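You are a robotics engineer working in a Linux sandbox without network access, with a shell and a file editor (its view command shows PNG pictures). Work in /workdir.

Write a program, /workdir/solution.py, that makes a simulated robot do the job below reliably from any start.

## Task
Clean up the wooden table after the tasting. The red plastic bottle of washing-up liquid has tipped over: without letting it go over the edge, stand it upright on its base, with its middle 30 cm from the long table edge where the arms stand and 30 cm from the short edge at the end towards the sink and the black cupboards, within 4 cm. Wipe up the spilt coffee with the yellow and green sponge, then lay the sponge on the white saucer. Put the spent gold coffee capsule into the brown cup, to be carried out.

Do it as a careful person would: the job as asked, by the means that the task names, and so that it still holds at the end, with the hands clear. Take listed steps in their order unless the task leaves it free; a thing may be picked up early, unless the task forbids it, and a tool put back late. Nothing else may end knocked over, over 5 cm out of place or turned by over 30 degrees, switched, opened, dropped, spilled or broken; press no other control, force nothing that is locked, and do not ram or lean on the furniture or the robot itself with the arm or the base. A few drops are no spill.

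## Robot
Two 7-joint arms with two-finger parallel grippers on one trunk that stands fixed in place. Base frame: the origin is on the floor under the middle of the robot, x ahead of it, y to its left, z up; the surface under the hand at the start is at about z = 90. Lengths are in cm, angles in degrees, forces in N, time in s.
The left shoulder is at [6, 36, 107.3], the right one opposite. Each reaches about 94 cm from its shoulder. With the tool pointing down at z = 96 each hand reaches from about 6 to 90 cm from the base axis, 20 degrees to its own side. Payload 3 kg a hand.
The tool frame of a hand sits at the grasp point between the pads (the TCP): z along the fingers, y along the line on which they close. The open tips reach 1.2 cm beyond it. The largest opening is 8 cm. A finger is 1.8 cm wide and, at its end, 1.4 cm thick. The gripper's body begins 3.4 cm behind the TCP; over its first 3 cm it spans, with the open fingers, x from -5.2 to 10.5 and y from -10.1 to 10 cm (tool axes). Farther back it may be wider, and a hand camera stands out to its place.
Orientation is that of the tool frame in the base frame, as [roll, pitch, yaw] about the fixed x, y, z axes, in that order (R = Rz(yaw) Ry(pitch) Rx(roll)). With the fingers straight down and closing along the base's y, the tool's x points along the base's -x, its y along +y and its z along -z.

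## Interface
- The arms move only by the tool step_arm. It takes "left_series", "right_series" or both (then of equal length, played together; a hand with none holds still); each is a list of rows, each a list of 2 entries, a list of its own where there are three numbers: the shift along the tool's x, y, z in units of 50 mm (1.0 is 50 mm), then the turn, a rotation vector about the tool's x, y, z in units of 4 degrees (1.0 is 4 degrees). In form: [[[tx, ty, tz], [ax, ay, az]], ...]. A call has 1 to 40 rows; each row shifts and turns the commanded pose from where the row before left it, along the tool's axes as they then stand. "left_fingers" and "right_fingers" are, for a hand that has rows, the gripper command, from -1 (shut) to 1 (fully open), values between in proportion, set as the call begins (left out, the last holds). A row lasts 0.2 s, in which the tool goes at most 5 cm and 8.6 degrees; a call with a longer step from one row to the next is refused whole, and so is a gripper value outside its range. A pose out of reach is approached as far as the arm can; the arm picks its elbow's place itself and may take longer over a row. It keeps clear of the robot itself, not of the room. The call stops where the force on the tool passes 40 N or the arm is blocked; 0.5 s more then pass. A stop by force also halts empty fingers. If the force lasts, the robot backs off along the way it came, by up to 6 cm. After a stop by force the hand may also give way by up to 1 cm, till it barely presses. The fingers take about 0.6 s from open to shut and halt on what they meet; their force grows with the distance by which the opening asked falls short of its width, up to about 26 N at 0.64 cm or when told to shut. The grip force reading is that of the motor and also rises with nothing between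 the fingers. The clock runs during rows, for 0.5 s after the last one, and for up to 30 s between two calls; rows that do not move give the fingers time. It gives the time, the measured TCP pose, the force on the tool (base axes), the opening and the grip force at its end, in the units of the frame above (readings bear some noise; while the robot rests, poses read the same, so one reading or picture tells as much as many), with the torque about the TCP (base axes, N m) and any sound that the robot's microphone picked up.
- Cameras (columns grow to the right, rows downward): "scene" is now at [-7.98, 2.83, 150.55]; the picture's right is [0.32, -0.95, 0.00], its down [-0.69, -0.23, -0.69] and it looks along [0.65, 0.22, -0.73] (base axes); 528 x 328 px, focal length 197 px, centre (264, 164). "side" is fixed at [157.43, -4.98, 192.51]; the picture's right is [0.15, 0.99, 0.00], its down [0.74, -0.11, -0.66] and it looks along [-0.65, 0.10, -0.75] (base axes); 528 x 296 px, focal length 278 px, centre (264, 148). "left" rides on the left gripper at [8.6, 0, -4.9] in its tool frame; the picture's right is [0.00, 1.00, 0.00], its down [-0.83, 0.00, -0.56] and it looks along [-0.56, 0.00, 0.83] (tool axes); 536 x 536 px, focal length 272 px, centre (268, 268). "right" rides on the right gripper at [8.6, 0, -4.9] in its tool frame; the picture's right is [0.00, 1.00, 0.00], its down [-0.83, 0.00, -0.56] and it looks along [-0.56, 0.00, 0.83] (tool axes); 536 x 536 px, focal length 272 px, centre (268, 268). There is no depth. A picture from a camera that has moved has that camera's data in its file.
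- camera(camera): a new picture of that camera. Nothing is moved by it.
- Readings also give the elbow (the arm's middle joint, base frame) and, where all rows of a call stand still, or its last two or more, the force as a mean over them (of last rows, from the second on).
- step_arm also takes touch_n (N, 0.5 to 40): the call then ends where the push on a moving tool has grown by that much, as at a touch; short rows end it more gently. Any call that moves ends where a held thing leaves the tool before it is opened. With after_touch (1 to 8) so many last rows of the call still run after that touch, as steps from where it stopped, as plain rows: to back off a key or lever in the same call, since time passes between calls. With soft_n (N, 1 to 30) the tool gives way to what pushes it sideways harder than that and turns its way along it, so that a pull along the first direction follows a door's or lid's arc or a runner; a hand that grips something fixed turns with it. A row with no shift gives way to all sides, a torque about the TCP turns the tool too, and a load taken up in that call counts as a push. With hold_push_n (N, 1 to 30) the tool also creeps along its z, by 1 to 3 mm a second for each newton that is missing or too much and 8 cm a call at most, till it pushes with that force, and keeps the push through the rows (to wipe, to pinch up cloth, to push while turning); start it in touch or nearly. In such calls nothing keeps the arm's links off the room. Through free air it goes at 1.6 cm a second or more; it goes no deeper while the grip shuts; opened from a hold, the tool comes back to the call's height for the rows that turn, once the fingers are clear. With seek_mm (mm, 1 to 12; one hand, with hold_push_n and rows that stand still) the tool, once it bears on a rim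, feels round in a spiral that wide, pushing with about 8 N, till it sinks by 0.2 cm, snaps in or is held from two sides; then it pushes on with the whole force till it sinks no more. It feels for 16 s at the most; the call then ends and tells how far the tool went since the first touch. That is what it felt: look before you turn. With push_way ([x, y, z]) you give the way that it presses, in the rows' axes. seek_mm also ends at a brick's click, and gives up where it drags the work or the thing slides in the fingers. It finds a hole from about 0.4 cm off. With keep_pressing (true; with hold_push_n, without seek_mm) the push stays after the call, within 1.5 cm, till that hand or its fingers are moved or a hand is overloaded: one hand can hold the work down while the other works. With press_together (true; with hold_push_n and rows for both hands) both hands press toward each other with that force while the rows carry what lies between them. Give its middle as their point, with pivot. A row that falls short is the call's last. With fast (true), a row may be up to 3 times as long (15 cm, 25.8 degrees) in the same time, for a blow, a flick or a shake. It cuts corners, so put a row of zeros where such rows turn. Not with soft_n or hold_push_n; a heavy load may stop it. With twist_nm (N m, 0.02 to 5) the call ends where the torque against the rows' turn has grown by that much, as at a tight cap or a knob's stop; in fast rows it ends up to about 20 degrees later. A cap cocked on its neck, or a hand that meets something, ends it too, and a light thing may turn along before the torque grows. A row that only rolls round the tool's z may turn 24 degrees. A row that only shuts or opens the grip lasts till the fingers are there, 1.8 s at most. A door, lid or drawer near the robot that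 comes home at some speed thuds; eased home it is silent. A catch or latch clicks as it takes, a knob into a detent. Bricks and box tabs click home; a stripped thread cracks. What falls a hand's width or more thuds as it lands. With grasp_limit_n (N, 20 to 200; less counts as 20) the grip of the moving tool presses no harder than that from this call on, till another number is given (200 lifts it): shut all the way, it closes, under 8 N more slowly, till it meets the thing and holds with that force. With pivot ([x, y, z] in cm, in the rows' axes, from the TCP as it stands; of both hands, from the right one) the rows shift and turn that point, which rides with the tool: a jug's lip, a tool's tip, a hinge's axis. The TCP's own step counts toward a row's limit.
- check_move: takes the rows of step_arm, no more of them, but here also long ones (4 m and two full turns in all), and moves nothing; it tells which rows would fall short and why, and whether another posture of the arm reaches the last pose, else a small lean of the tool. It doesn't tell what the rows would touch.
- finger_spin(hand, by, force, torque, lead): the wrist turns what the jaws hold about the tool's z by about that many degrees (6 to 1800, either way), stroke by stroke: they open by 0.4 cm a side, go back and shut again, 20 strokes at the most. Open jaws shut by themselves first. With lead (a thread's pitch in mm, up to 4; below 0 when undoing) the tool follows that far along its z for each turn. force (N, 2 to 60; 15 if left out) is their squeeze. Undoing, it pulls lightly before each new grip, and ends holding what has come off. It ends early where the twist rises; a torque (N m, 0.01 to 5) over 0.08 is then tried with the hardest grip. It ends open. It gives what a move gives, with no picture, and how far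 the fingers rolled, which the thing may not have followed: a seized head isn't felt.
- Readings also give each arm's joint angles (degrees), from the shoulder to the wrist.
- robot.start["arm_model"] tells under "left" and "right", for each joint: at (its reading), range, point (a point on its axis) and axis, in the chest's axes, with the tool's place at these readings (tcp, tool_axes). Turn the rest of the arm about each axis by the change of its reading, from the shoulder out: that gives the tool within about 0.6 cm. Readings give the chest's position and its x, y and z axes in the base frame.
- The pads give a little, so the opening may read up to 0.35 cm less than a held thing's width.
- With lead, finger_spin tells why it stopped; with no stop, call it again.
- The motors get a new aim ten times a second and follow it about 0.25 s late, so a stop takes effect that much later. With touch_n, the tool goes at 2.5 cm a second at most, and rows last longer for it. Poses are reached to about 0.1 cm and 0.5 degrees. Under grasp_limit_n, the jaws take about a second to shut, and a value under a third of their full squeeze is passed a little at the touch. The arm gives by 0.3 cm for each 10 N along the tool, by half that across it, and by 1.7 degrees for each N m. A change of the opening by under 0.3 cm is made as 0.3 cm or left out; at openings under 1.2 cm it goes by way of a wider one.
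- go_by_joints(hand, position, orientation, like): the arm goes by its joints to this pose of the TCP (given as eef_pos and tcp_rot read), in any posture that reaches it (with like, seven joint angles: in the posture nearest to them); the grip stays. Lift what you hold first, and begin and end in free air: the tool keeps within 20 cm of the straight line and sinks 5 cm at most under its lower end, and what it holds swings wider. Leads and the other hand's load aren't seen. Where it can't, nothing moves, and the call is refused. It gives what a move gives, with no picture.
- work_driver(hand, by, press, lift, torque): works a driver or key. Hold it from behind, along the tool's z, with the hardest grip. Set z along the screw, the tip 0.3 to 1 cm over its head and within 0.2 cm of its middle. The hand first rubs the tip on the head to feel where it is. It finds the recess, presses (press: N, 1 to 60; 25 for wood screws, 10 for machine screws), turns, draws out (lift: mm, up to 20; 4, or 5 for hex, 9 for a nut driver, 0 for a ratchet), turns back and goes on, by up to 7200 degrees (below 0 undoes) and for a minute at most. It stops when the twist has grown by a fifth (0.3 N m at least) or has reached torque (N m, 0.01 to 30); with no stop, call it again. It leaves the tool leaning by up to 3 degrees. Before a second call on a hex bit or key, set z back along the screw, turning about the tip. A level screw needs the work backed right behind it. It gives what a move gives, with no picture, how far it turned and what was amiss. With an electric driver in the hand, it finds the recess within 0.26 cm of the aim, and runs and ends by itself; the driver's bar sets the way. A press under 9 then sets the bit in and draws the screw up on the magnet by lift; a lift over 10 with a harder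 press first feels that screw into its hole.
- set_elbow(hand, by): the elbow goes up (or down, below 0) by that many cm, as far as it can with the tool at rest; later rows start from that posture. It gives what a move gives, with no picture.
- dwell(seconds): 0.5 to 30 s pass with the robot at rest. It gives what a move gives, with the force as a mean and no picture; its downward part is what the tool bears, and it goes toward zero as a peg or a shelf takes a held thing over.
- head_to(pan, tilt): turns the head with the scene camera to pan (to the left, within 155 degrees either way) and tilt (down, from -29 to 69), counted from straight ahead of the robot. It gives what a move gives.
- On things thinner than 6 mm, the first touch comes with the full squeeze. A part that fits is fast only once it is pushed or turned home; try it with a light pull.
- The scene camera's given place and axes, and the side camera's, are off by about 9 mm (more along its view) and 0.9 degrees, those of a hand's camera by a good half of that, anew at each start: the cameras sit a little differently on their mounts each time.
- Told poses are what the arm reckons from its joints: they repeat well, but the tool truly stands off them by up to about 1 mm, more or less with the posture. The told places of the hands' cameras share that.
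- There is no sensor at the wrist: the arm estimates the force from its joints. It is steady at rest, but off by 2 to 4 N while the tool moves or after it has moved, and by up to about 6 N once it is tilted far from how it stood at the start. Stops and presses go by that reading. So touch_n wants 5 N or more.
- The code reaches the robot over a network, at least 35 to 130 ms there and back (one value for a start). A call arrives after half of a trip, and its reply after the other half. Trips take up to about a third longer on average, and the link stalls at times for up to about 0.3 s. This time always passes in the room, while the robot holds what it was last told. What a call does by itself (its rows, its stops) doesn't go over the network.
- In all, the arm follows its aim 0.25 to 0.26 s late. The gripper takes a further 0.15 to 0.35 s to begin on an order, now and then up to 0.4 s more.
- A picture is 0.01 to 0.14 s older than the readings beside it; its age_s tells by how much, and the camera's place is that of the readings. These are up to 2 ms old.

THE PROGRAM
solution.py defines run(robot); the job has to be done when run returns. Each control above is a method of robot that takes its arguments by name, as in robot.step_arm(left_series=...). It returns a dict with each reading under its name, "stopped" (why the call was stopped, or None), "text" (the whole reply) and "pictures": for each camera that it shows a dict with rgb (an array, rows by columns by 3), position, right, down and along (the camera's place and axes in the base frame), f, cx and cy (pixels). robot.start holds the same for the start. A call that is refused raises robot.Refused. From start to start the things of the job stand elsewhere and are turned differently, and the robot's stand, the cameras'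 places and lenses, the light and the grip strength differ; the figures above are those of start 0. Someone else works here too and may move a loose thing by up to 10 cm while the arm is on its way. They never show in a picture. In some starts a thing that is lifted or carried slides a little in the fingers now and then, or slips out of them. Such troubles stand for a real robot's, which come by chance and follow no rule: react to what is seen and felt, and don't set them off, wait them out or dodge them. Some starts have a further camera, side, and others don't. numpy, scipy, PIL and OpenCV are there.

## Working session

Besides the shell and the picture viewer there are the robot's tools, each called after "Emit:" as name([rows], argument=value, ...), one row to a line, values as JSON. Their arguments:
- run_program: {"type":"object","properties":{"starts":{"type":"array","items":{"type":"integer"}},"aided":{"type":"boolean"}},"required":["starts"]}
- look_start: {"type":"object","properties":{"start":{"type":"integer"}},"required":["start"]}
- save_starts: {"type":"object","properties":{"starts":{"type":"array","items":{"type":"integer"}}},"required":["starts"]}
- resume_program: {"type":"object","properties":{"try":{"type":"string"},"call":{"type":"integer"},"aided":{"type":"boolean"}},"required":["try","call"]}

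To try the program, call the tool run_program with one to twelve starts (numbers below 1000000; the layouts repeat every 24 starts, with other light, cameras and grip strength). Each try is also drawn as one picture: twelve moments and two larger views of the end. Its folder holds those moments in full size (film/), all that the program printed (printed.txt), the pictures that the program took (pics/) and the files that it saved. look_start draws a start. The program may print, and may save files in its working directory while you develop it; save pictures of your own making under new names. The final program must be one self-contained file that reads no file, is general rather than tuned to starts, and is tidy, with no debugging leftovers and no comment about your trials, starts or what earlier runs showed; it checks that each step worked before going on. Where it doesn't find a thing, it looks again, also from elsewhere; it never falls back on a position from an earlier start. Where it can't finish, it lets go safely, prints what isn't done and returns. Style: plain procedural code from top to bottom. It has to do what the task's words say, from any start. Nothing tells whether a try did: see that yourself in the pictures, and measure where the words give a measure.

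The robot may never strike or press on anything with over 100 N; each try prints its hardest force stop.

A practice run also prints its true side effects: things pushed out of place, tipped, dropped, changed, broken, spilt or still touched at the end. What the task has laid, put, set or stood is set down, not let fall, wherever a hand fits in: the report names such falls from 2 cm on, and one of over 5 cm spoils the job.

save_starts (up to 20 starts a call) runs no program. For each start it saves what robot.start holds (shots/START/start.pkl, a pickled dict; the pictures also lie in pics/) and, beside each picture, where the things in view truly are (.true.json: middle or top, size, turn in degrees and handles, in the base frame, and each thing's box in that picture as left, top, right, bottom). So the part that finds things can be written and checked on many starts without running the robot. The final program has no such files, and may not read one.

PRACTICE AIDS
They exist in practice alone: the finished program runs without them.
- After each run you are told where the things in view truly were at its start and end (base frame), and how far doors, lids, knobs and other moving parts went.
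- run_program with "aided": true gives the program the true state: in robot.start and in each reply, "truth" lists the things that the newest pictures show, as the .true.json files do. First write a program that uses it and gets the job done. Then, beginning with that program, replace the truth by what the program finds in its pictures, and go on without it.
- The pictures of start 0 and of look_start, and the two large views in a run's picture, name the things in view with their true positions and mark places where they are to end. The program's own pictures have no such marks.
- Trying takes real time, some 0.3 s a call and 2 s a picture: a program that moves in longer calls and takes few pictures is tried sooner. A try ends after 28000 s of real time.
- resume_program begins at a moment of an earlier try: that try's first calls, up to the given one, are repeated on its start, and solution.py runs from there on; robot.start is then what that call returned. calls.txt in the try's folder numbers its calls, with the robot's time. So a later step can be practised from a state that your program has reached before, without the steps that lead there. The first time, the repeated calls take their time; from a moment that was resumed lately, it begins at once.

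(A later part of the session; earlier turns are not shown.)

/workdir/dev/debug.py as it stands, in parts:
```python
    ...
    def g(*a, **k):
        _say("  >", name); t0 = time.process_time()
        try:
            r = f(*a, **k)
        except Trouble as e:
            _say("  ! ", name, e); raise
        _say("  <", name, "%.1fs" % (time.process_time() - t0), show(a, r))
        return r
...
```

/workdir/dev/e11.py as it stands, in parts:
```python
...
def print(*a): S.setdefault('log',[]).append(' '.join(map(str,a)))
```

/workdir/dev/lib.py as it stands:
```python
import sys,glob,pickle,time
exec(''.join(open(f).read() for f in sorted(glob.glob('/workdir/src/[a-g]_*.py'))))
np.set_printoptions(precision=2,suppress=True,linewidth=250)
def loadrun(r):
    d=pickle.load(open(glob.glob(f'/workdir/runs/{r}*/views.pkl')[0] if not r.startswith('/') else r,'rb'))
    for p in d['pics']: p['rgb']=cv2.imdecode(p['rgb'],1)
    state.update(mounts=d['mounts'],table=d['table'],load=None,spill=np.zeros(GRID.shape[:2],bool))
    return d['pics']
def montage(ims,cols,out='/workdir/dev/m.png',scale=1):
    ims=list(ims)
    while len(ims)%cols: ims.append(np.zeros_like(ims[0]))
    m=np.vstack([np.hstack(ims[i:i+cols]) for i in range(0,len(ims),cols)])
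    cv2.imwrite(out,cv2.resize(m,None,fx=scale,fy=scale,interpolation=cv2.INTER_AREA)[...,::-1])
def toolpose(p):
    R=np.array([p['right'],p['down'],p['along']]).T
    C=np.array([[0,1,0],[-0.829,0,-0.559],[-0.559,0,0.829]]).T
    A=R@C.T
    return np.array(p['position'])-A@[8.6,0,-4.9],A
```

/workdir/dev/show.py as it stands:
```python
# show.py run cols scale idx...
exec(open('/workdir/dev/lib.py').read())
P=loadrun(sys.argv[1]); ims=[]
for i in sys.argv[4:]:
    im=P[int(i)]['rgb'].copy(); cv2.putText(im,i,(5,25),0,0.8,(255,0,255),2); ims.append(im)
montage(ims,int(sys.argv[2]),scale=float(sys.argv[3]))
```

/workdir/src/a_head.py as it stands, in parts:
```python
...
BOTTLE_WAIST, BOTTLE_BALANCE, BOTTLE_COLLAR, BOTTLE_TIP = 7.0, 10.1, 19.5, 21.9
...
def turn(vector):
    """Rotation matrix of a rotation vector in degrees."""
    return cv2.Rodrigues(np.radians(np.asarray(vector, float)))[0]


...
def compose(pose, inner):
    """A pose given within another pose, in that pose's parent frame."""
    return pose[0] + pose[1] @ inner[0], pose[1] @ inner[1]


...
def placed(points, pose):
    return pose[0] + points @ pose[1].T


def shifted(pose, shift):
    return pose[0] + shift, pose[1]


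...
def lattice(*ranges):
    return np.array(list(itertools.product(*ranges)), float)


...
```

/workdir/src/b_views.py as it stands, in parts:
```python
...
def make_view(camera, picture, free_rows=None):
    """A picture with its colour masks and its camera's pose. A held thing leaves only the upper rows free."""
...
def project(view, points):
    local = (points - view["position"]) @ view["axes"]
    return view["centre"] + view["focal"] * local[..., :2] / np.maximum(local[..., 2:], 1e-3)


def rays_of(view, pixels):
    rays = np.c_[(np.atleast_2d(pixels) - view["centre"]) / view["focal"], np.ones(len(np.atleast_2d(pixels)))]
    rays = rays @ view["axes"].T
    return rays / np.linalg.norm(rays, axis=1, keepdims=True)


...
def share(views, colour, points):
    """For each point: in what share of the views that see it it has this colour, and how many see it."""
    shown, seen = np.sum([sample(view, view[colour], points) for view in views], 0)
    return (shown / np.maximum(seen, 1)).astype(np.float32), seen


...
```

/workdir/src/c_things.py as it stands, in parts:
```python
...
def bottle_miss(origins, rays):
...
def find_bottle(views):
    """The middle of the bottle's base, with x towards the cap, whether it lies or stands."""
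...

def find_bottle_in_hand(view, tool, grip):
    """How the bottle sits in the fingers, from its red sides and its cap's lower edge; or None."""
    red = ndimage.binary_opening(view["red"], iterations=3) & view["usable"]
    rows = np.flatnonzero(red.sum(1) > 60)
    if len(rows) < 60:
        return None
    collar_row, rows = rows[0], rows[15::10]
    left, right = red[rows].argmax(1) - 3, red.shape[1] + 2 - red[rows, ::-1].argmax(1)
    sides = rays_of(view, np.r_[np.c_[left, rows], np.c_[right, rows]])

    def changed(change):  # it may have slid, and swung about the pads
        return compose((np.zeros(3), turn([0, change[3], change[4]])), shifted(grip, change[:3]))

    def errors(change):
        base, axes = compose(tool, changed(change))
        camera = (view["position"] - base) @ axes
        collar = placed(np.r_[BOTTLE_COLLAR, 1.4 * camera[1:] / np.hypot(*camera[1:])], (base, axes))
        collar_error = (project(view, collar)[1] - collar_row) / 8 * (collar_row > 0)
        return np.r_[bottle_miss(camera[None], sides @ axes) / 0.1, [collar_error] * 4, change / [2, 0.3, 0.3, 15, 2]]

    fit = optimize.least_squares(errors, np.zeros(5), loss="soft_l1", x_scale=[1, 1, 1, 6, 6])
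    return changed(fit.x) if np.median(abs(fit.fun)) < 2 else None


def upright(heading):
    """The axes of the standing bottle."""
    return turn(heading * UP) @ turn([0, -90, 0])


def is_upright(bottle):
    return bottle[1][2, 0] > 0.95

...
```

```bash
cd /workdir && cat > dev/lg.sh <<'EOF'
#!/bin/bash
# lg.sh run [grep-out] : compact log
grep -v "go_b  . \[.* 13[34]\.\|go_b  . \[.* 12[78]\.. *\] p80 h-*\(4[89]\|5[01]\)\|check_move ok\|^  > \|^  < \(carry\|approach\|release\|clear_away\|lower\|put_back\)\|      T \|      cup\|      saucer\|      sponge\|      capsule\|take_stock" /workdir/runs/$1*/log.txt | awk '/camera/{c=c" "$NF; next} {if(c){print "   pics"c; c=""} print}' | sed 's/grasp=200 *//; s/  */ /g; s/ step//' | cut -c1-170
EOF
chmod +x dev/lg.sh; dev/lg.sh 022_start0 | head -120
```

```text
1 t6 go_b r [ 28. -62. 128.] p80 h-50 w8.0 g0.0 F[-0.9 1.3 0.1] 
 pics 0 1 2 3 4 5
 bottle [38.9 13.3 92.5] x[1.0, -0.02, 0.0] z[-0.0, 0.0, 1.0]
 coffee 58.0 in_cup False goal [49.8 -7.8 90. ]
16 t34 go_b r [ 45.8 13.2 127.9] p90 h-2 w8.0 g0.0 F[-0.2 -1.6 0. ] 
18 t39 series=22 r [ 45.9 13.1 101.7] p90 h-1 w8.0 g0.1 F[ 0.4 -1.1 0.5] 
 pics 6
 fit bottle agreed 35.9 of 88.5
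 < look_closer 0.1s bottle [38.7 13.1 92.5] shift [-0.15, -0.05, 0.0]
20 t43 series=20 touch=7 r [45.7 12.9 92.5] p90 h-1 w8.0 g0.1 F[ 0.2 -1.2 -0.1] 
21 t45 series=5 fingers=-1.0 r [45.6 12.9 92.5] p90 h-1 w7.1 g26.3 F[ 0.3 -1.3 -0.9] 
22 t47 series=5 fingers=1.0 r [45.6 12.9 92.5] p90 h-1 w8.0 g0.1 F[ 0.6 -1.1 -0.8] 
23 t49 series=7 touch=10 r [48.8 13. 92.5] p90 h-0 w8.0 g0.0 F[-0.7 0.2 -1.4] 
24 t51 series=5 fingers=-1.0 r [48.8 13. 92.5] p90 h-0 w7.7 g25.8 F[-0.4 0.3 -1.3] 
25 t53 series=6 r [50.3 13. 96.1] p90 h-0 w7.7 g25.5 F[-1.5 -1.4 -6. ] 
 pics 7
 < held_bottle 0.0s grip [-10.1 0.1 -0.3] x[1.0, -0.0, 0.01] base [40.3 12.9 96.4] up[1.0, -0.005, -0.011]
28 t62 series=40 r [ 49.8 -0.4 100.6] p54 h163 w7.7 g25.9 F[ 0. -0.7 -4.9] 
29 t67 series=20 r [ 49.6 -7.7 103. ] p-1 h90 w7.7 g26.3 F[-2.6 -1.3 -5.4] 
 pics 8
 < held_bottle 0.1s grip [-10.2 0.2 -1.6] x[1.0, -0.01, 0.08] base [49.8 -9.1 92.8] up[-0.008, 0.061, 0.998]
32 t73 series=22 r [ 49.6 -7. 103.2] p-4 h89 w7.7 g25.8 F[-1.2 -2.3 -6.2] 
 pics 9
 < held_bottle 0.1s grip [-10.2 0.2 -1.8] x[1.0, -0.01, 0.09] base [49.7 -8. 93. ] up[-0.001, 0.015, 1.0]
34 t76 series=13 touch=6 r [ 49.6 -7. 100.2] p-4 h89 w7.7 g25.4 F[-1.6 -0.6 -5.8] STOP in row 11 (right hand): touch 
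35 t77 series=5 fingers=1.0 r [ 49.7 -7.1 100.2] p-4 h89 w8.0 g0.1 F[-2.9 -0.4 -0.8] 
36 t80 series=10 r [ 49.6 -16. 99.6] p-4 h89 w8.0 g0.0 F[-0.2 0.2 -0.5] 
37 t85 series=21 r [ 49.7 -15.9 128.1] p-4 h89 w8.0 g0.0 F[-2.3 -1.8 -1.1] 
38 t91 go_b r [ 28. -62. 128.] p80 h-50 w8.0 g0.0 F[-0.4 0.2 -0.3] 
 pics 10 11 12 13 14 15
52 t110 go_b r [ 28. -62. 128.] p80 h-50 w8.0 g0.2 F[ 0.1 -0.3 -0.4] 
 bottle [ 36.2 -14.6 92.5] x[0.88, 0.45, 0.17] z[-0.15, -0.08, 0.99]
 coffee 57.0 in_cup False goal [49.8 -7.8 90. ]
53 t114 go_b r [ 41. -12.2 128. ] p80 h27 w8.0 g0.1 F[-2.3 -0.1 -0.1] 
55 t119 series=22 r [ 41. -12.2 102.7] p80 h27 w8.0 g0.0 F[-2. -1.3 -0.1] 
 pics 16
 fit bottle agreed 6.3 of 30.1
 < look_closer 0.0s bottle [ 35.1 -15. 92.5] shift [-1.0, -0.55, -0.0]
57 t124 series=22 touch=7 r [ 41.2 -12. 93.7] p80 h26 w8.0 g0.0 F[-1.6 -0.8 -0.8] 
58 t127 series=5 fingers=-1.0 r [ 41.2 -12. 93.7] p80 h26 w0.0 g19.6 F[-1.3 -0.6 -0.4] 
59 t129 series=5 fingers=1.0 r [ 41.2 -12. 93.7] p80 h26 w8.0 g0.2 F[-1.6 0. -1. ] 
60 t131 series=7 touch=10 r [ 44.1 -10.5 94.3] p80 h26 w8.0 g0.2 F[-1.6 -0.9 0.3] 
61 t133 series=5 fingers=-1.0 r [ 44.1 -10.5 94.3] p80 h26 w0.0 g20.3 F[-1.5 -0.8 0.2] 
62 t136 series=9 r [ 42.7 -11.3 103.2] p80 h27 w0.0 g20.5 F[-1.8 -0.6 -1.1] 
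63 t141 series=21 r [ 42.8 -11.3 127.8] p80 h27 w0.0 g20.1 F[-1. 0.6 -0.1] 
64 t143 series=5 fingers=1.0 r [ 42.8 -11.3 127.8] p80 h27 w8.0 g0.1 F[-0.9 0.6 0. ] 
65 t146 go_b r [ 28. -62. 128.] p80 h-50 w8.0 g0.0 F[ 0.1 -0.5 -1.4] 
 pics 17 18 19
72 t155 go_b l [ 28. 62. 128.] p80 h50 w8.0 g0.0 F[ 0.3 1.5 -1.4] 
 pics 20 21 22
 bottle [49.8 -5.5 92.4] x[0.08, 1.0, -0.0] z[0.0, 0.0, 1.0]
 coffee 56.5 in_cup False goal [49.8 -7.8 90. ]
80 t174 go_b r [ 50.3 1.4 128. ] p90 h86 w8.0 g0.0 F[-0.6 -1.3 -1. ] 
82 t179 series=22 r [ 50.4 1.4 101.4] p90 h85 w8.0 g0.1 F[ 0.7 -1.4 -0.5] 
 pics 23
 fit bottle agreed 34.5 of 79.2
 < look_closer 0.0s bottle [49.7 -6.1 92.4] shift [0.17, -0.55, -0.0]
84 t183 series=19 touch=7 r [50.5 0.9 92.4] p90 h84 w8.0 g0.0 F[-2.3 0. 0.4] 
85 t185 series=5 fingers=-1.0 r [50.5 0.9 92.4] p90 h84 w7.4 g26.1 F[-1.9 -0.2 0.3] 
86 t187 series=5 fingers=1.0 r [50.5 0.9 92.4] p90 h84 w8.0 g0.2 F[-2. -0.2 0.3] 
87 t189 series=7 touch=10 r [50.7 4. 92.4] p90 h84 w8.0 g0.1 F[-0.6 -1.4 -1.2] 
88 t191 series=5 fingers=-1.0 r [50.7 4. 92.4] p90 h84 w7.7 g26.2 F[-0.1 -1.2 -1. ] 
89 t193 series=6 r [50.9 5.5 95.9] p90 h84 w7.7 g25.8 F[ 0. -0.5 -6.7] 
 pics 24
 < held_bottle 0.1s grip [-9.3 0.5 1.2] x[0.98, -0.03, -0.17] base [50.5 -3.9 94.7] up[0.067, 0.983, 0.172]
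92 t199 series=22 r [ 49.5 -7.3 102.4] p10 h88 w7.7 g26.2 F[-1.2 -0.5 -6.3] 
 pics 25
 < held_bottle 0.0s grip [-9.2 0.7 0.3] x[0.99, -0.05, -0.12] base [49.9 -8.7 93.3] up[-0.012, 0.054, 0.998]
95 t204 series=22 r [ 49.6 -7. 102.2] p7 h88 w7.7 g25.0 F[-1.2 -1.4 -6.4] 
 pics 26
 < held_bottle 0.1s grip [-9.3 1.7 -1.3] x[0.99, -0.12, -0.03] base [50.8 -9.3 93.1] up[-0.069, 0.088, 0.994]
98 t210 series=22 r [ 49.2 -6.2 102.4] p2 h84 w7.7 g24.9 F[-2.8 -0.8 -5.9] 
 pics 27
 < held_bottle 0.0s grip [-9.4 1.6 -1.4] x[0.99, -0.11, -0.03] base [49.7 -7.8 92.9] up[0.004, -0.003, 1.0]
100 t213 series=13 touch=6 r [49.2 -6.2 99.4] p2 h84 w7.7 g25.7 F[-1.3 -1.7 -4.9] STOP in row 11 (right hand): touch 
101 t214 series=5 fingers=1.0 r [49.2 -6.2 99.4] p2 h84 w8.0 g0.1 F[-2. -2.1 0.6] 
102 t217 series=10 r [ 49.2 -15.2 99.7] p2 h84 w8.0 g0.0 F[-0.8 -0.5 -2. ] 
103 t222 series=21 r [ 49.2 -15.2 128. ] p2 h84 w8.0 g0.1 F[-0.7 -0.5 -0.8] 
104 t229 go_b r [ 28. -62. 128.] p80 h-50 w8.0 g0.0 F[-0.8 0.2 -0.5] 
 pics 28 29 30
111 t237 go_b l [ 28. 62. 128.] p80 h50 w8.0 g0.0 F[-0.2 0.5 -1.2] 
 pics 31 32 33
118 t247 go_b r [ 28. -62. 128.] p80 h-50 w8.0 g0.1 F[-1. -0.3 -0.7] 
 bottle [ 48.9 -12.9 92.5] x[0.26, -0.97, -0.03] z[0.01, -0.03, 1.0]
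 coffee 56.8 in_cup False goal [49.8 -7.8 90. ]
119 t251 go_b r [ 50.9 -19.9 128. ] p92 h-75 w8.0 g0.0 F[-0.3 -1. -0.6] 
121 t256 series=22 r [ 50.9 -20. 101.2] p92 h-75 w8.0 g0.1 F[-0.9 -0.5 -1.3] 
 pics 34
 fit bottle agreed 39.2 of 72.6
 < look_closer 0.0s bottle [ 48.9 -12.4 92.5] shift [-0.05, 0.49, -0.0]
123 t261 series=20 touch=7 r [ 50.7 -19.2 92.3] p92 h-75 w8.0 g0.1 F[-1.1 0.3 -0.4] 
124 t263 series=5 fingers=-1.0 r [ 50.7 -19.2 92.3] p92 h-75 w7.1 g25.9 F[-0.9 0.2 -0.2] 
125 t265 series=5 fingers=1.0 r [ 50.7 -19.2 92.2] p92 h-75 w8.0 g0.0 F[-1.1 0.1 0. ] 
126 t267 series=7 touch=10 r [ 51.5 -22.1 92.2] p92 h-75 w8.0 g0.2 F[-0.9 -0.6 -1.8] 
127 t269 series=5 fingers=-1.0 r [ 51.5 -22.1 92.2] p92 h-75 w7.7 g26.3 F[-0.6 -0.6 -2.5] 
128 t270 series=6 r [ 51.9 -23.7 95.7] p92 h-75 w7.7 g26.1 F[-1.4 0.3 -5.9] 
 pics 35
 < held_bottle 0.0s grip [-9.9 0. 0.4] x[1.0, -0.0, -0.05] base [ 49.4 -14.1 95.6] up[0.256, -0.966, 0.023]
131 t280 series=40 r [ 49.8 -8. 103.8] p5 h94 w7.6 g26.0 F[-2.1 -1.5 -5.1] 
132 t281 series=2 r [ 49.8 -7.6 103.7] p3 h90 w7.6 g25.9 F[-1.4 -1.4 13.7] 
 pics 36
 ! held_bottle the bottle is not to be seen in the hand
135 t290 series=40 r [ 51.4 -21.9 95.2] p93 h-82 w7.6 g25.8 F[ 0.3 1.5 -3.4] 
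136 t291 series=2 r [ 51.4 -22.2 95. ] p92 h-75 w7.6 g26.2 F[-0.2 -0.4 -3.5] 
137 t293 series=13 touch=6 r [ 51.4 -22.3 92.7] p92 h-76 w7.6 g25.9 F[-2. -0.2 -2.7] STOP in row 8 (right hand): touch 
138 t295 series=5 fingers=1.0 r [ 51.4 -22.3 92.7] p92 h-75 w8.0 g0.0 F[-1.1 0. 0.1] 
139 t298 series=10 r [ 51.5 -22.5 101.7] p92 h-75 w8.0 g0.0 F[-1.6 -0.4 -0.5] 
140 t303 series=21 r [ 51.6 -22.6 127.8] p92 h-75 w8.0 g0.0 F[-3. -1.5 -1.5] 
141 t306 go_b r [ 28. -62. 128.] p80 h-50 w8.0 g0.0 F[-1. 0.2 -1.4] 
 pics 37 38 39
148 t314 go_b l [ 28. 62. 128.] p80 h50 w8.0 g0.1 F[-0.5 1.2 -1. ] 
 pics 40 41 42
155 t324 go_b r [ 28. -62. 128.] p80 h-50 w8.0 g0.1 F[-0.2 0. -0.8] 
 bottle [48.5 -9.9 92.4] x[0.23, -0.97, -0.01] z[0.0, -0.01, 1.0]
 coffee 57.5 in_cup False goal [49.8 -7.8 90. ]
156 t328 go_b r [ 50.1 -16.8 128. ] p91 h-77 w8.0 g0.1 F[ 0. -1.4 -1.3] 
158 t334 series=22 r [ 50.1 -17. 101.4] p91 h-77 w8.0 g0.1 F[ 0. -1.7 1.6] 
 pics 43
 fit bottle agreed 37.1 of 72.1
 < look_closer 0.0s bottle [48.3 -9.7 92.4] shift [0.0, 0.31, -0.0]
```

```bash
cd /workdir && cat > dev/tr.py <<'EOF'
exec(open('/workdir/dev/lib.py').read())
P=loadrun(sys.argv[1]); last=None
for i,p in enumerate(P):
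    T=[v for k,v in p['truth'].items() if sys.argv[2] in k]
    if T and (T[0]['centre'],T[0].get('tilt'))!=last:
        last=(T[0]['centre'],T[0].get('tilt')); print(i,'call',p['call'],last,T[0].get('yaw'),'tool',toolpose(p)[0])
EOF
python3 dev/tr.py 022_start0 wash; python3 dev/show.py 022_start0 4 0.75 8 9 13 14 25 26 27 36
```

```text
0 call 3 ([49.9, 13.1, 92.5], 90) -91.0 tool [ 35.88  42.51 134.02]
7 call 26 ([51.5, 12.9, 96.0], 90) -90.0 tool [50.36 12.86 96.08]
8 call 30 ([49.6, -7.6, 104.1], 1) -2.0 tool [ 49.66  -7.74 102.98]
9 call 33 ([49.7, -7.0, 104.4], 4) -3.0 tool [ 49.72  -7.09 103.2 ]
10 call 40 ([49.6, -6.2, 101.2], 0) -3.0 tool [ 35.88  45.23 134.09]
16 call 56 ([49.7, -6.0, 101.3], 1) -3.0 tool [ 41.08 -12.24 102.65]
17 call 67 ([50.7, 5.9, 92.5], 90) -5.0 tool [ 40.89  35.2  134.01]
24 call 90 ([51.1, 7.4, 96.3], 74) -4.0 tool [50.99  5.37 95.91]
25 call 93 ([49.6, -7.4, 104.4], 5) 2.0 tool [ 49.62  -7.44 102.39]
26 call 96 ([49.7, -7.1, 104.2], 8) 3.0 tool [ 49.66  -7.06 102.17]
27 call 99 ([49.4, -6.5, 104.4], 14) 3.0 tool [ 49.27  -6.28 102.3 ]
28 call 106 ([51.7, -23.4, 92.5], 90) 15.0 tool [ 35.87  45.23 134.04]
35 call 129 ([52.2, -24.9, 96.0], 90) 15.0 tool [ 51.96 -23.74  95.65]
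36 call 133 ([49.8, -7.6, 101.4], 7) -174.0 tool [ 49.85  -7.65 103.63]
37 call 143 ([51.1, -20.5, 92.5], 90) 14.0 tool [ 40.91  35.21 134.03]
44 call 166 ([51.5, -22.0, 96.0], 90) 15.0 tool [ 51.22 -20.95  95.76]
45 call 173 ([41.8, 7.2, 92.5], 90) -74.0 tool [ 32.92  55.2  134.07]
```

View /workdir/dev/m.png

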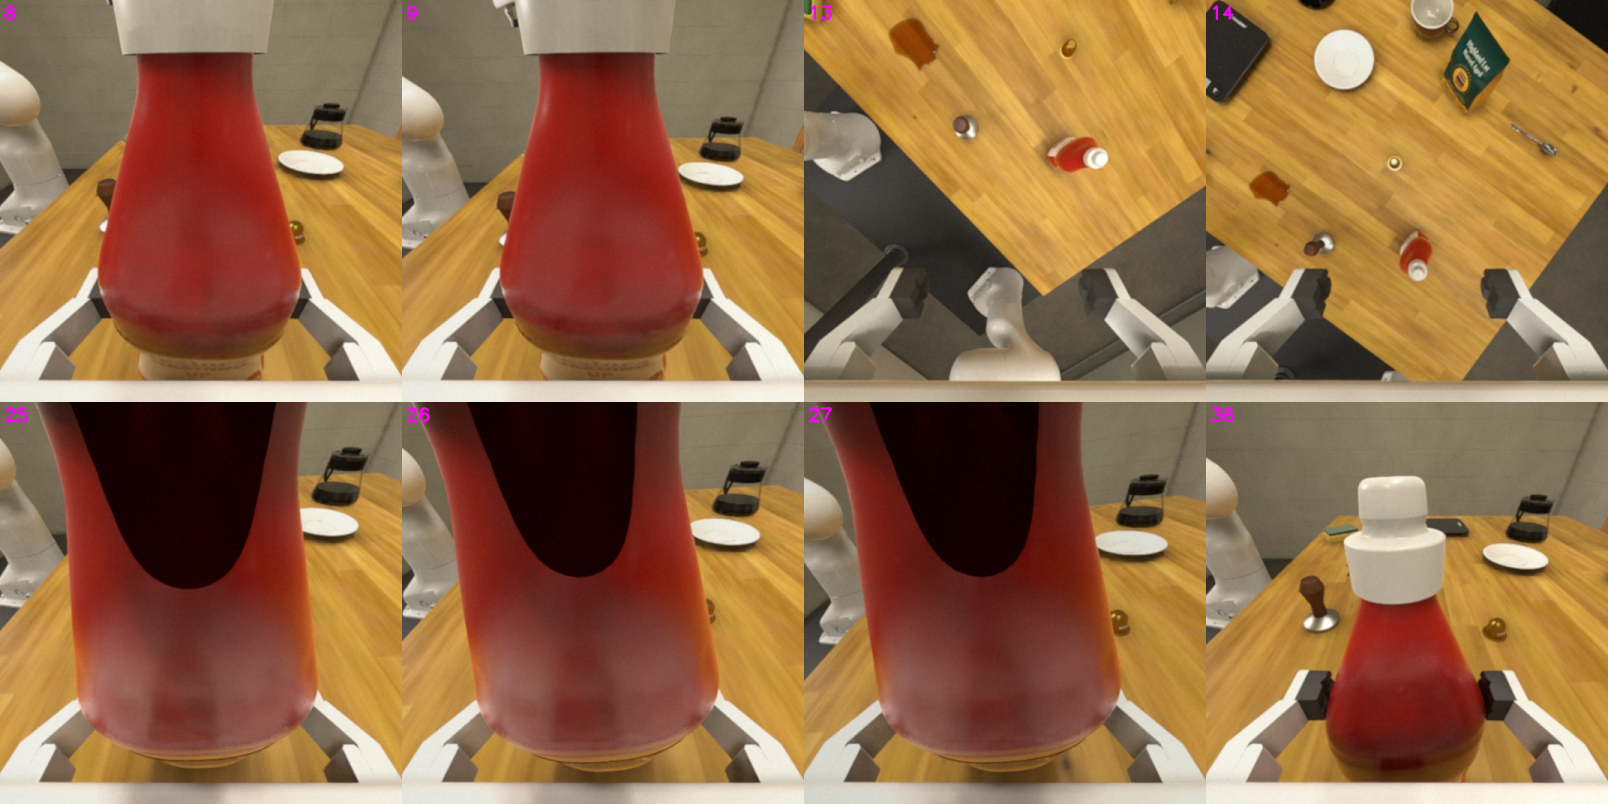

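```bash
cd /workdir && cat > dev/masks.py <<'EOF'
# masks.py run cols scale idx...   (run:idx allowed)
exec(open('/workdir/dev/lib.py').read())
ims=[]; last=None
for a in sys.argv[4:]:
    r,i=a.split(':') if ':' in a else (sys.argv[1],a)
    if r!=last: P=loadrun(r); last=r
    p=P[int(i)]; v=make_view(p['cam'],p); im=p['rgb'].copy(); cv2.putText(im,a,(5,25),0,0.8,(255,0,255),2)
    mm=np.zeros_like(im); mm[v['wood']]=(120,90,0); mm[v['gold']]=(255,255,0); mm[v['coffee']]=(255,140,0); mm[v['red']]=(255,0,0); mm[v['white']]=(255,255,255); mm[v['green']]=(0,200,0)
    ims+=[im,mm]
montage(ims,int(sys.argv[2]),scale=float(sys.argv[3]))
EOF
grep -n "held_bottle\|Looking" runs/022_start4/log.txt runs/022_start1/log.txt runs/022_start2/log.txt | grep -v "> held" | cut -c1-200; python3 dev/tr.py 022_start4 wash;  python3 dev/tr.py 022_start1 wash; python3 dev/masks.py 022_start0 6 0.55 8 25 36 022_start4:7 022_start4:8 022_start2:8 022_start0:13 022_start0:11 022_start0:15
```

```text
runs/022_start4/log.txt:46:  < held_bottle 0.1s grip [-9.8 -0.2 -0.6] x[1.0, 0.01, 0.06] base [45.7  3.4 96.7] up[0.997, -0.027, -0.066]
runs/022_start4/log.txt:54:  < held_bottle 0.1s grip [-9.9 -0.4 -1.3] x[0.99, 0.03, 0.11] base [ 49.6 -18.4  93. ] up[0.019, 0.049, 0.999]
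runs/022_start4/log.txt:61:  < held_bottle 0.1s grip [-9.2 -0.4 -2.8] x[0.97, 0.03, 0.24] base [ 49.3 -19.4  93.5] up[0.036, 0.133, 0.99]
runs/022_start4/log.txt:68:  !  held_bottle the bottle is not to be seen in the hand
runs/022_start4/log.txt:129:  < held_bottle 0.1s grip [-9.8 -0.1 -1. ] x[1.0, 0.0, 0.09] base [43.   4.4 97.2] up[0.991, -0.089, -0.097]
runs/022_start4/log.txt:137:  < held_bottle 0.0s grip [-13.4  -0.   -1.6] x[0.99, 0.0, 0.13] base [ 50.1 -17.5  90.2] up[0.004, 0.024, 1.0]
runs/022_start1/log.txt:46:  < held_bottle 0.0s grip [-10.4   0.   -0.2] x[1.0, -0.0, 0.0] base [35.9  6.9 96.2] up[1.0, -0.008, 0.0]
runs/022_start1/log.txt:54:  < held_bottle 0.1s grip [-10.5  -1.   -3.7] x[0.98, 0.06, 0.2] base [ 48.2 -21.3  93. ] up[0.096, 0.183, 0.978]
runs/022_start1/log.txt:61:  < held_bottle 0.1s grip [-10.7  -1.1  -3.9] x[0.98, 0.07, 0.21] base [ 49.8 -18.   92.8] up[0.014, 0.009, 1.0]
runs/022_start1/log.txt:188:  < held_bottle 0.0s grip [-10.3  -0.1  -0.2] x[1.0, -0.0, 0.01] base [ 49.5 -22.9  96.1] up[-0.331, -0.944, -0.001]
runs/022_start1/log.txt:196:  < held_bottle 0.0s grip [-10.6  -1.1  -3.4] x[0.98, 0.07, 0.18] base [ 48.4 -20.8  92.8] up[0.092, 0.155, 0.984]
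runs/022_start1/log.txt:203:  < held_bottle 0.1s grip [-10.6  -1.2  -3.7] x[0.98, 0.07, 0.19] base [ 49.8 -18.1  92.8] up[0.003, 0.012, 1.0]
runs/022_start2/log.txt:46:  < held_bottle 0.0s grip [-10.2  -0.2  -1.1] x[1.0, 0.02, 0.07] base [41.1  2.1 97.2] up[0.997, -0.028, -0.071]
runs/022_start2/log.txt:54:  < held_bottle 0.1s grip [-10.2   0.1  -1.4] x[1.0, -0.01, 0.07] base [ 55.  -23.4  93. ] up[-0.025, 0.015, 1.0]
0 call 3 ([55.2, 3.1, 92.5], 90) -91.0 tool [ 36.08  33.25 134.03]
7 call 26 ([56.8, 3.1, 95.9], 90) -91.0 tool [55.55  3.16 96.05]
8 call 30 ([49.8, -17.7, 104.1], 4) -12.0 tool [ 49.88 -17.67 102.8 ]
9 call 33 ([49.8, -17.7, 104.2], 6) -12.0 tool [ 49.86 -17.64 102.86]
10 call 36 ([49.8, -17.9, 101.3], 17) -13.0 tool [ 49.93 -17.27 102.61]
11 call 46 ([52.5, 3.4, 92.6], 92) -94.0 tool [ 41.01  25.13 134.02]
18 call 69 ([54.0, 3.4, 96.1], 92) -95.0 tool [52.81  3.6  96.13]
19 call 73 ([50.3, -16.3, 101.3], 2) -20.0 tool [ 50.15 -17.34 103.74]
20 call 80 ([50.4, -16.2, 101.2], 0) -22.0 tool [ 36.06  35.14 134.03]
0 call 3 ([45.9, 6.8, 92.5], 90) -91.0 tool [ 35.96  38.44 134.02]
7 call 26 ([47.5, 6.8, 95.9], 90) -91.0 tool [46.37  6.87 96.07]
8 call 30 ([49.9, -17.7, 104.6], 0) -13.0 tool [ 49.87 -17.82 103.47]
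9 call 33 ([50.5, -16.5, 105.2], 12) -13.0 tool [ 50.62 -16.35 104.01]
10 call 40 ([46.2, -32.3, 92.5], 90) -19.0 tool [ 36.05  35.02 134.01]
30 call 97 ([45.6, -33.7, 95.9], 90) -19.0 tool [ 46.06 -32.48  96.  ]
31 call 101 ([50.1, -17.7, 104.6], 1) 172.0 tool [ 50.1  -17.74 103.32]
32 call 104 ([50.4, -16.6, 105.2], 11) 172.0 tool [ 50.54 -16.45 103.93]
33 call 111 ([50.9, -16.0, 101.2], 0) 148.0 tool [ 35.92  35.01 134.08]
```

View /workdir/dev/m.png

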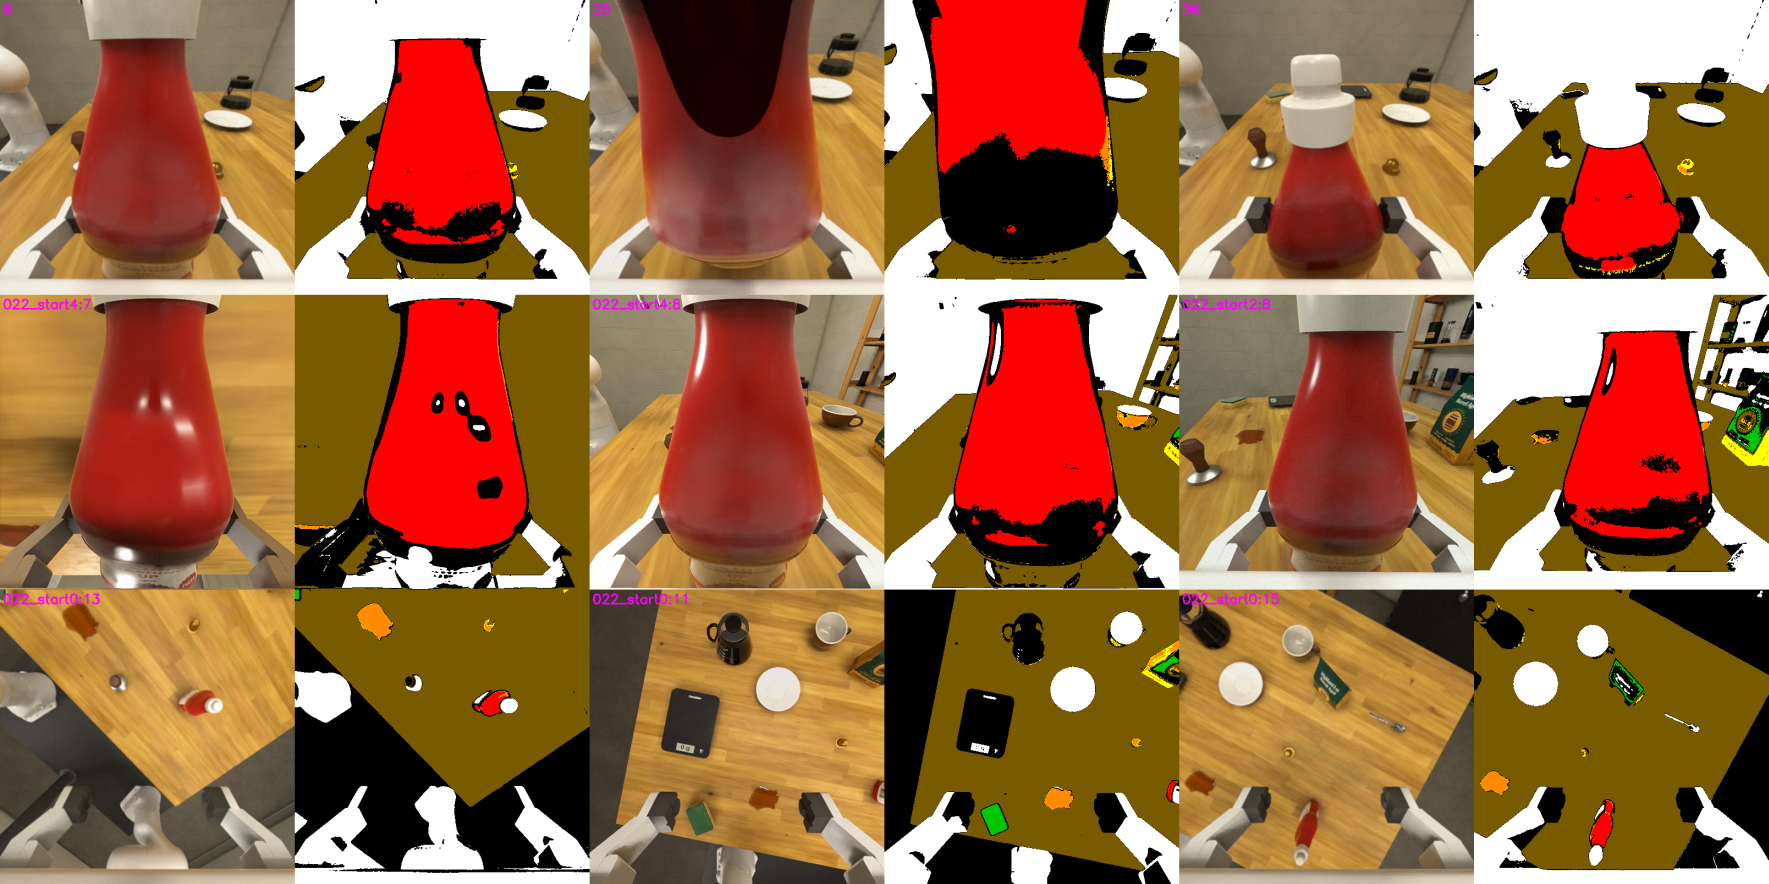

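```bash
cd /workdir && cat > dev/t15.py <<'EOF'
exec(open('/workdir/dev/lib.py').read())
ims=[]
for run in sys.argv[1:]:
  for f in sorted(glob.glob(f'/workdir/runs/{run}*/views.pkl')):
    P=loadrun(f)
    for i,p in enumerate(P):
        T=p['truth'].get('washing-up liquid'); tool=toolpose(p)
        if not T or np.linalg.norm(T['centre']-tool[0])>4: continue
        v=make_view('right',p,325); c=np.array(T['centre'])
        t0=time.time(); g=find_bottle_in_hand(v,tool,(np.array([-10.1,0,0]),turn([180,0,0])))
        if g is None: print(f[14:25],i,None); continue
        b=compose(tool,g)
        print(f[14:25],i,'true tilt',T['tilt'],'est %.1f'%np.degrees(np.arccos(b[1][2,0])),'swing %.1f'%np.degrees(np.arcsin(-g[1][2,0])),'centre err',(b[0]+11.25*b[1][:,0]-c)@tool[1],g[0],'%.2fs'%(time.time()-t0))
EOF
python3 - <<'EOF'
def between(p,a,b,new):
    s=open(p).read(); i=s.index(a); j=s.index(b,i); open(p,'w').write(s[:i]+new+s[j:])
between('src/c_things.py','def find_bottle_in_hand','def upright','''def find_bottle_in_hand(view, tool, grip):
    """How the bottle sits in the fingers, from its two sides and its cap's lower edge; or None."""
    labels, count = ndimage.label(ndimage.binary_opening(view["red"], iterations=3) & view["usable"])
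    red = labels == 1 + np.bincount(labels.ravel(), minlength=2)[1:].argmax()
    rows = np.flatnonzero(red.sum(1) > 40)
    edges = []
    for row in rows[12::6]:  # the glossy sides mirror the room: the bottle ends where the background begins
        behind = np.flatnonzero(view["wood"][row] | view["white"][row])
        for side, end in zip((-1, 1), np.flatnonzero(red[row])[[0, -1]]):
            gap = np.min(side * (behind - end), initial=999, where=side * (behind - end) > 0)
            edges += [[end + side * gap, row]] if gap < 0.15 * red[row].sum() else []
    if len(edges) < 10:
        return None
    sides = rays_of(view, edges)

    def changed(change):  # it may have slid, and swung about the pads
        return compose((np.zeros(3), turn([0, change[3], change[4]])), shifted(grip, change[:3]))

    def errors(change):
        base, axes = compose(tool, changed(change))
        camera = (view["position"] - base) @ axes
        collar = placed(np.r_[BOTTLE_COLLAR, 1.4 * camera[1:] / np.hypot(*camera[1:])], (base, axes))
        collar_error = (max(project(view, collar)[1], 0) - rows[0]) / 10
        return np.r_[bottle_miss(camera[None], sides @ axes) / 0.1, np.tile(np.r_[collar_error, change / [6, 0.6, 0.8, 40, 4]], 6)]

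    fits = [optimize.least_squares(errors, [0, 0, 0, swing, 0], loss="cauchy", x_scale=[1, 1, 1, 6, 6]) for swing in (0, 12)]
    fit = min(fits, key=lambda fit: fit.cost)
    return changed(fit.x * [1, 0, 1, 1, 0]) if np.median(abs(fit.fun)) < 2 else None


''')
EOF
python3 dev/t15.py 021 022
```

```text
021_start0/ 7 true tilt 90 est 90.9 swing -0.5 centre err [ 0.1   0.02 -0.48] [-10.48   0.    -0.65] 0.07s
021_start0/ 8 true tilt 29 est 29.1 swing 6.4 centre err [ 0.05  0.04 -0.26] [-10.38   0.     0.95] 0.06s
021_start0/ 23 true tilt 90 est 90.8 swing 0.6 centre err [-0.04  0.09 -0.27] [-10.24   0.    -0.43] 0.06s
021_start0/ 24 true tilt 35 est 35.3 swing 0.9 centre err [ 0.04  0.09 -0.34] [-10.23   0.    -0.34] 0.08s
021_start0/ 32 true tilt 90 est 90.7 swing -0.2 centre err [ 0.02  0.02 -0.42] [-10.26   0.    -0.53] 0.08s
021_start0/ 33 true tilt 36 est 36.3 swing 0.3 centre err [ 0.04  0.09 -0.44] [-10.25   0.    -0.39] 0.08s
021_start0/ 41 true tilt 90 est 90.6 swing -0.3 centre err [-0.07  0.05 -0.36] [-10.29   0.    -0.52] 0.09s
021_start0/ 42 true tilt 37 est 37.7 swing 0.2 centre err [ 0.03  0.08 -0.45] [-10.28   0.    -0.38] 0.07s
021_start0/ 50 true tilt 90 est 91.1 swing -1.2 centre err [ 0.02  0.01 -0.43] [-10.18   0.    -0.72] 0.06s
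021_start0/ 51 true tilt 36 est 36.8 swing -0.9 centre err [-0.    0.02 -0.5 ] [-10.18   0.    -0.6 ] 0.08s
022_start0/ 7 true tilt 90 est 92.8 swing -2.7 centre err [-0.01  0.05 -0.76] [-10.11   0.    -1.21] 0.09s
022_start0/ 8 true tilt 1 est 1.3 swing -1.7 centre err [ 0.01  0.06 -0.74] [-10.12   0.    -0.92] 0.08s
022_start0/ 9 true tilt 4 est 3.0 swing -1.3 centre err [-0.06  0.03 -0.72] [-10.12   0.    -0.79] 0.06s
022_start0/ 24 true tilt 74 est 77.5 swing 12.9 centre err [ 0.06  0.1  -0.3 ] [-8.88  0.    1.81] 0.12s
022_start0/ 25 true tilt 5 est 3.8 swing 13.7 centre err [ 0.11  0.09 -0.3 ] [-8.83  0.    2.03] 0.13s
022_start0/ 26 true tilt 8 est 6.6 swing 13.2 centre err [ 0.11  0.06 -0.37] [-8.83  0.    1.89] 0.09s
022_start0/ 27 true tilt 14 est 12.6 swing 12.8 centre err [ 0.11  0.12 -0.36] [-8.77  0.    1.83] 0.14s
022_start0/ 35 true tilt 90 est 92.0 swing 0.0 centre err [ 0.03 -0.06 -0.57] [-10.04   0.    -0.95] 0.09s
022_start0/ 36 true tilt 7 est 4.8 swing -1.9 centre err [ 0.29  0.06 -0.22] [-13.18   0.    -0.45] 0.04s
022_start0/ 44 true tilt 90 est 91.1 swing -0.1 centre err [ 0.01  0.   -0.42] [-10.17   0.    -0.71] 0.07s
022_start1/ 7 true tilt 90 est 91.2 swing -1.2 centre err [ 0.03 -0.06 -0.27] [-10.08   0.    -0.33] 0.05s
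022_start1/ 8 true tilt 0 est 4.3 swing -3.9 centre err [-0.56 -0.02 -0.94] [-10.66   0.    -1.58] 0.14s
022_start1/ 9 true tilt 12 est 7.7 swing -4.0 centre err [-0.59  0.02 -0.85] [-10.6    0.    -1.58] 0.10s
022_start1/ 30 true tilt 90 est 90.5 swing -0.9 centre err [-0.07 -0.03 -0.2 ] [-10.02   0.    -0.28] 0.10s
022_start1/ 31 true tilt 1 est 3.2 swing -3.7 centre err [-0.72  0.   -0.91] [-10.67   0.    -1.58] 0.13s
022_start1/ 32 true tilt 11 est 7.8 swing -3.6 centre err [-0.67  0.02 -0.85] [-10.61   0.    -1.49] 0.13s
022_start2/ 7 true tilt 90 est 91.1 swing -0.5 centre err [-0.06  0.13 -0.49] [-10.16   0.    -0.53] 0.08s
022_start2/ 8 true tilt 4 est 3.0 swing -0.8 centre err [-0.14  0.05 -0.72] [-10.18   0.    -0.7 ] 0.06s
022_start4/ 7 true tilt 90 est 92.1 swing -1.7 centre err [ 0.05 -0.05 -0.43] [-9.95  0.   -0.63] 0.08s
022_start4/ 8 true tilt 4 est 1.6 swing -3.5 centre err [-0.18  0.05 -0.81] [-10.11   0.    -1.46] 0.10s
022_start4/ 9 true tilt 6 est 2.5 swing -7.8 centre err [0.47 0.01 0.05] [-9.33  0.   -1.42] 0.09s
022_start4/ 10 None
022_start4/ 18 true tilt 92 est 95.1 swing -4.5 centre err [ 0.15 -0.09 -0.48] [-9.86  0.   -1.35] 0.08s
022_start4/ 19 true tilt 2 est 2.0 swing -7.7 centre err [ 0.32  0.03 -1.07] [-13.35   0.    -1.79] 0.06s
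```

```bash
cd /workdir && cat > dev/t17.py <<'EOF'
exec(open('/workdir/dev/lib.py').read())
_f=fit_outline
def fit_outline(v,n,p,s):
    a,q=_f(v,n,p,s)
    inside = np.r_[lattice([1, 2.5, 11.5, 13], [-3, 0, 3], [0]), lattice([15.5], [-1.8, 1.8], [0]), [[18, 0, 0]]]
    print('      guess',p[0],p[1][:,0],'->',q[0],q[1][:,0],'agreed %.1f'%a,'red %.2f'%share(v,'red',placed(inside,q))[0].mean()); return a,q
for r,i in (('022_start0',10),('022_start1',33),('022_start1',39),('022_start2',9),('022_start4',20),('022_start0',0),('022_start0',17)):
    P=loadrun(r); V=[make_view(p['cam'],p) for p in P[i:i+6]]
    print(r,i,[round(p['position'][2]) for p in P[i:i+6]],P[i]['truth']['washing-up liquid']['centre'],P[i]['truth']['washing-up liquid']['tilt']); find_bottle(V)
EOF
python3 dev/t17.py
```

```text
022_start0 10 [141, 143, 143, 141, 143, 143] [49.6, -6.2, 101.2] 0
      guess [ 37.84 -14.    92.5 ] [0.87 0.5  0.  ] -> [ 36.17 -14.63  92.53] [0.88 0.45 0.17] agreed 27.8 red 0.36
      guess [50.5 -7.  90. ] [-0.  0.  1.] -> [49.4  -6.71 90.  ] [-0.  0.  1.] agreed 26.6 red 0.56
022_start1 33 [141, 143, 143, 141, 143, 143] [50.9, -16.0, 101.2] 0
      guess [ 42.07 -26.16  92.5 ] [0.64 0.77 0.  ] -> [ 41.79 -26.59  92.51] [0.62 0.78 0.05] agreed 16.6 red 0.34
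      guess [ 50.5 -15.5  90. ] [0. 0. 1.] -> [ 50.56 -16.15  90.  ] [0. 0. 1.] agreed 35.8 red 0.66
022_start1 39 [106, 108, 103, 141, 143, 143] [50.9, -16.0, 101.2] 0
      guess [47.08 -0.6  92.5 ] [ 0.34 -0.94  0.  ] -> [46.79  2.76 92.5 ] [ 0.26 -0.97 -0.02] agreed 3.1 red 0.13
      guess [ 51.5 -14.   90. ] [0. 0. 1.] -> [ 50.98 -16.18  90.  ] [0. 0. 1.] agreed 9.3 red 0.07
022_start2 9 [141, 143, 143, 141, 143, 143] [55.2, -22.0, 101.2] 0
      guess [ 43.  -24.   92.5] [1. 0. 0.] -> [ 42.81 -23.9   92.46] [ 0.99 -0.04 -0.12] agreed 30.1 red 0.33
      guess [ 55. -22.  90.] [0. 0. 1.] -> [ 55.39 -21.91  90.  ] [0. 0. 1.] agreed 39.5 red 0.71
022_start4 20 [141, 143, 143, 141, 143, 143] [50.4, -16.2, 101.2] 0
      guess [56.   -6.34 92.5 ] [-0.5  -0.87  0.  ] -> [56.29 -5.26 92.52] [-0.48 -0.88  0.08] agreed 17.7 red 0.36
      guess [ 50. -17.  90.] [0. 0. 1.] -> [ 50.14 -16.38  90.  ] [0. 0. 1.] agreed 33.9 red 0.69
022_start0 0 [141, 143, 143, 141, 143, 143] [49.9, 13.1, 92.5] 90
      guess [39.  13.  92.5] [1. 0. 0.] -> [38.85 13.31 92.53] [ 1.   -0.02  0.  ] agreed 128.4 red 0.80
      guess [51. 10. 90.] [-0.  0.  1.] -> [50.51 11.13 90.  ] [-0.  0.  1.] agreed 13.3 red 0.46
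022_start0 17 [141, 143, 143, 141, 143, 143] [50.7, 5.9, 92.5] 90
      guess [49.26 -5.35 92.5 ] [0.17 0.98 0.  ] -> [49.76 -5.53 92.45] [ 0.08  1.   -0.  ] agreed 145.6 red 0.77
      guess [52.   9.5 90. ] [0. 0. 1.] -> [51.5   8.47 90.  ] [0. 0. 1.] agreed 39.8 red 0.57
```

```bash
cd /workdir && cat > dev/t18.py <<'EOF'
exec(open('/workdir/dev/lib.py').read())
ims=[]; _r=rays_of
def rays_of(v,px):
    global E; E=px; return _r(v,px)
for a in sys.argv[1:]:
    r,i=a.split(':'); p=loadrun(r)[int(i)]; v=make_view('right',p,325); tool=toolpose(p); E=[]
    g=find_bottle_in_hand(v,tool,(np.array([-10.1,0,0]),turn([180,0,0])))
    im=p['rgb'].copy(); cv2.putText(im,a,(5,525),0,0.8,(255,0,255),2)
    mm=np.zeros_like(im); mm[v['wood']]=(120,90,0); mm[v['red']]=(255,0,0); mm[v['white']]=(255,255,255)
    for x,y in E: cv2.circle(im,(int(x),int(y)),2,(0,255,255),-1)
    ims+=[im,mm]
montage(ims,4,scale=0.8)
EOF
python3 dev/t18.py 022_start1:8 022_start4:9 022_start4:10 022_start4:19
```

```text
(no output)
```

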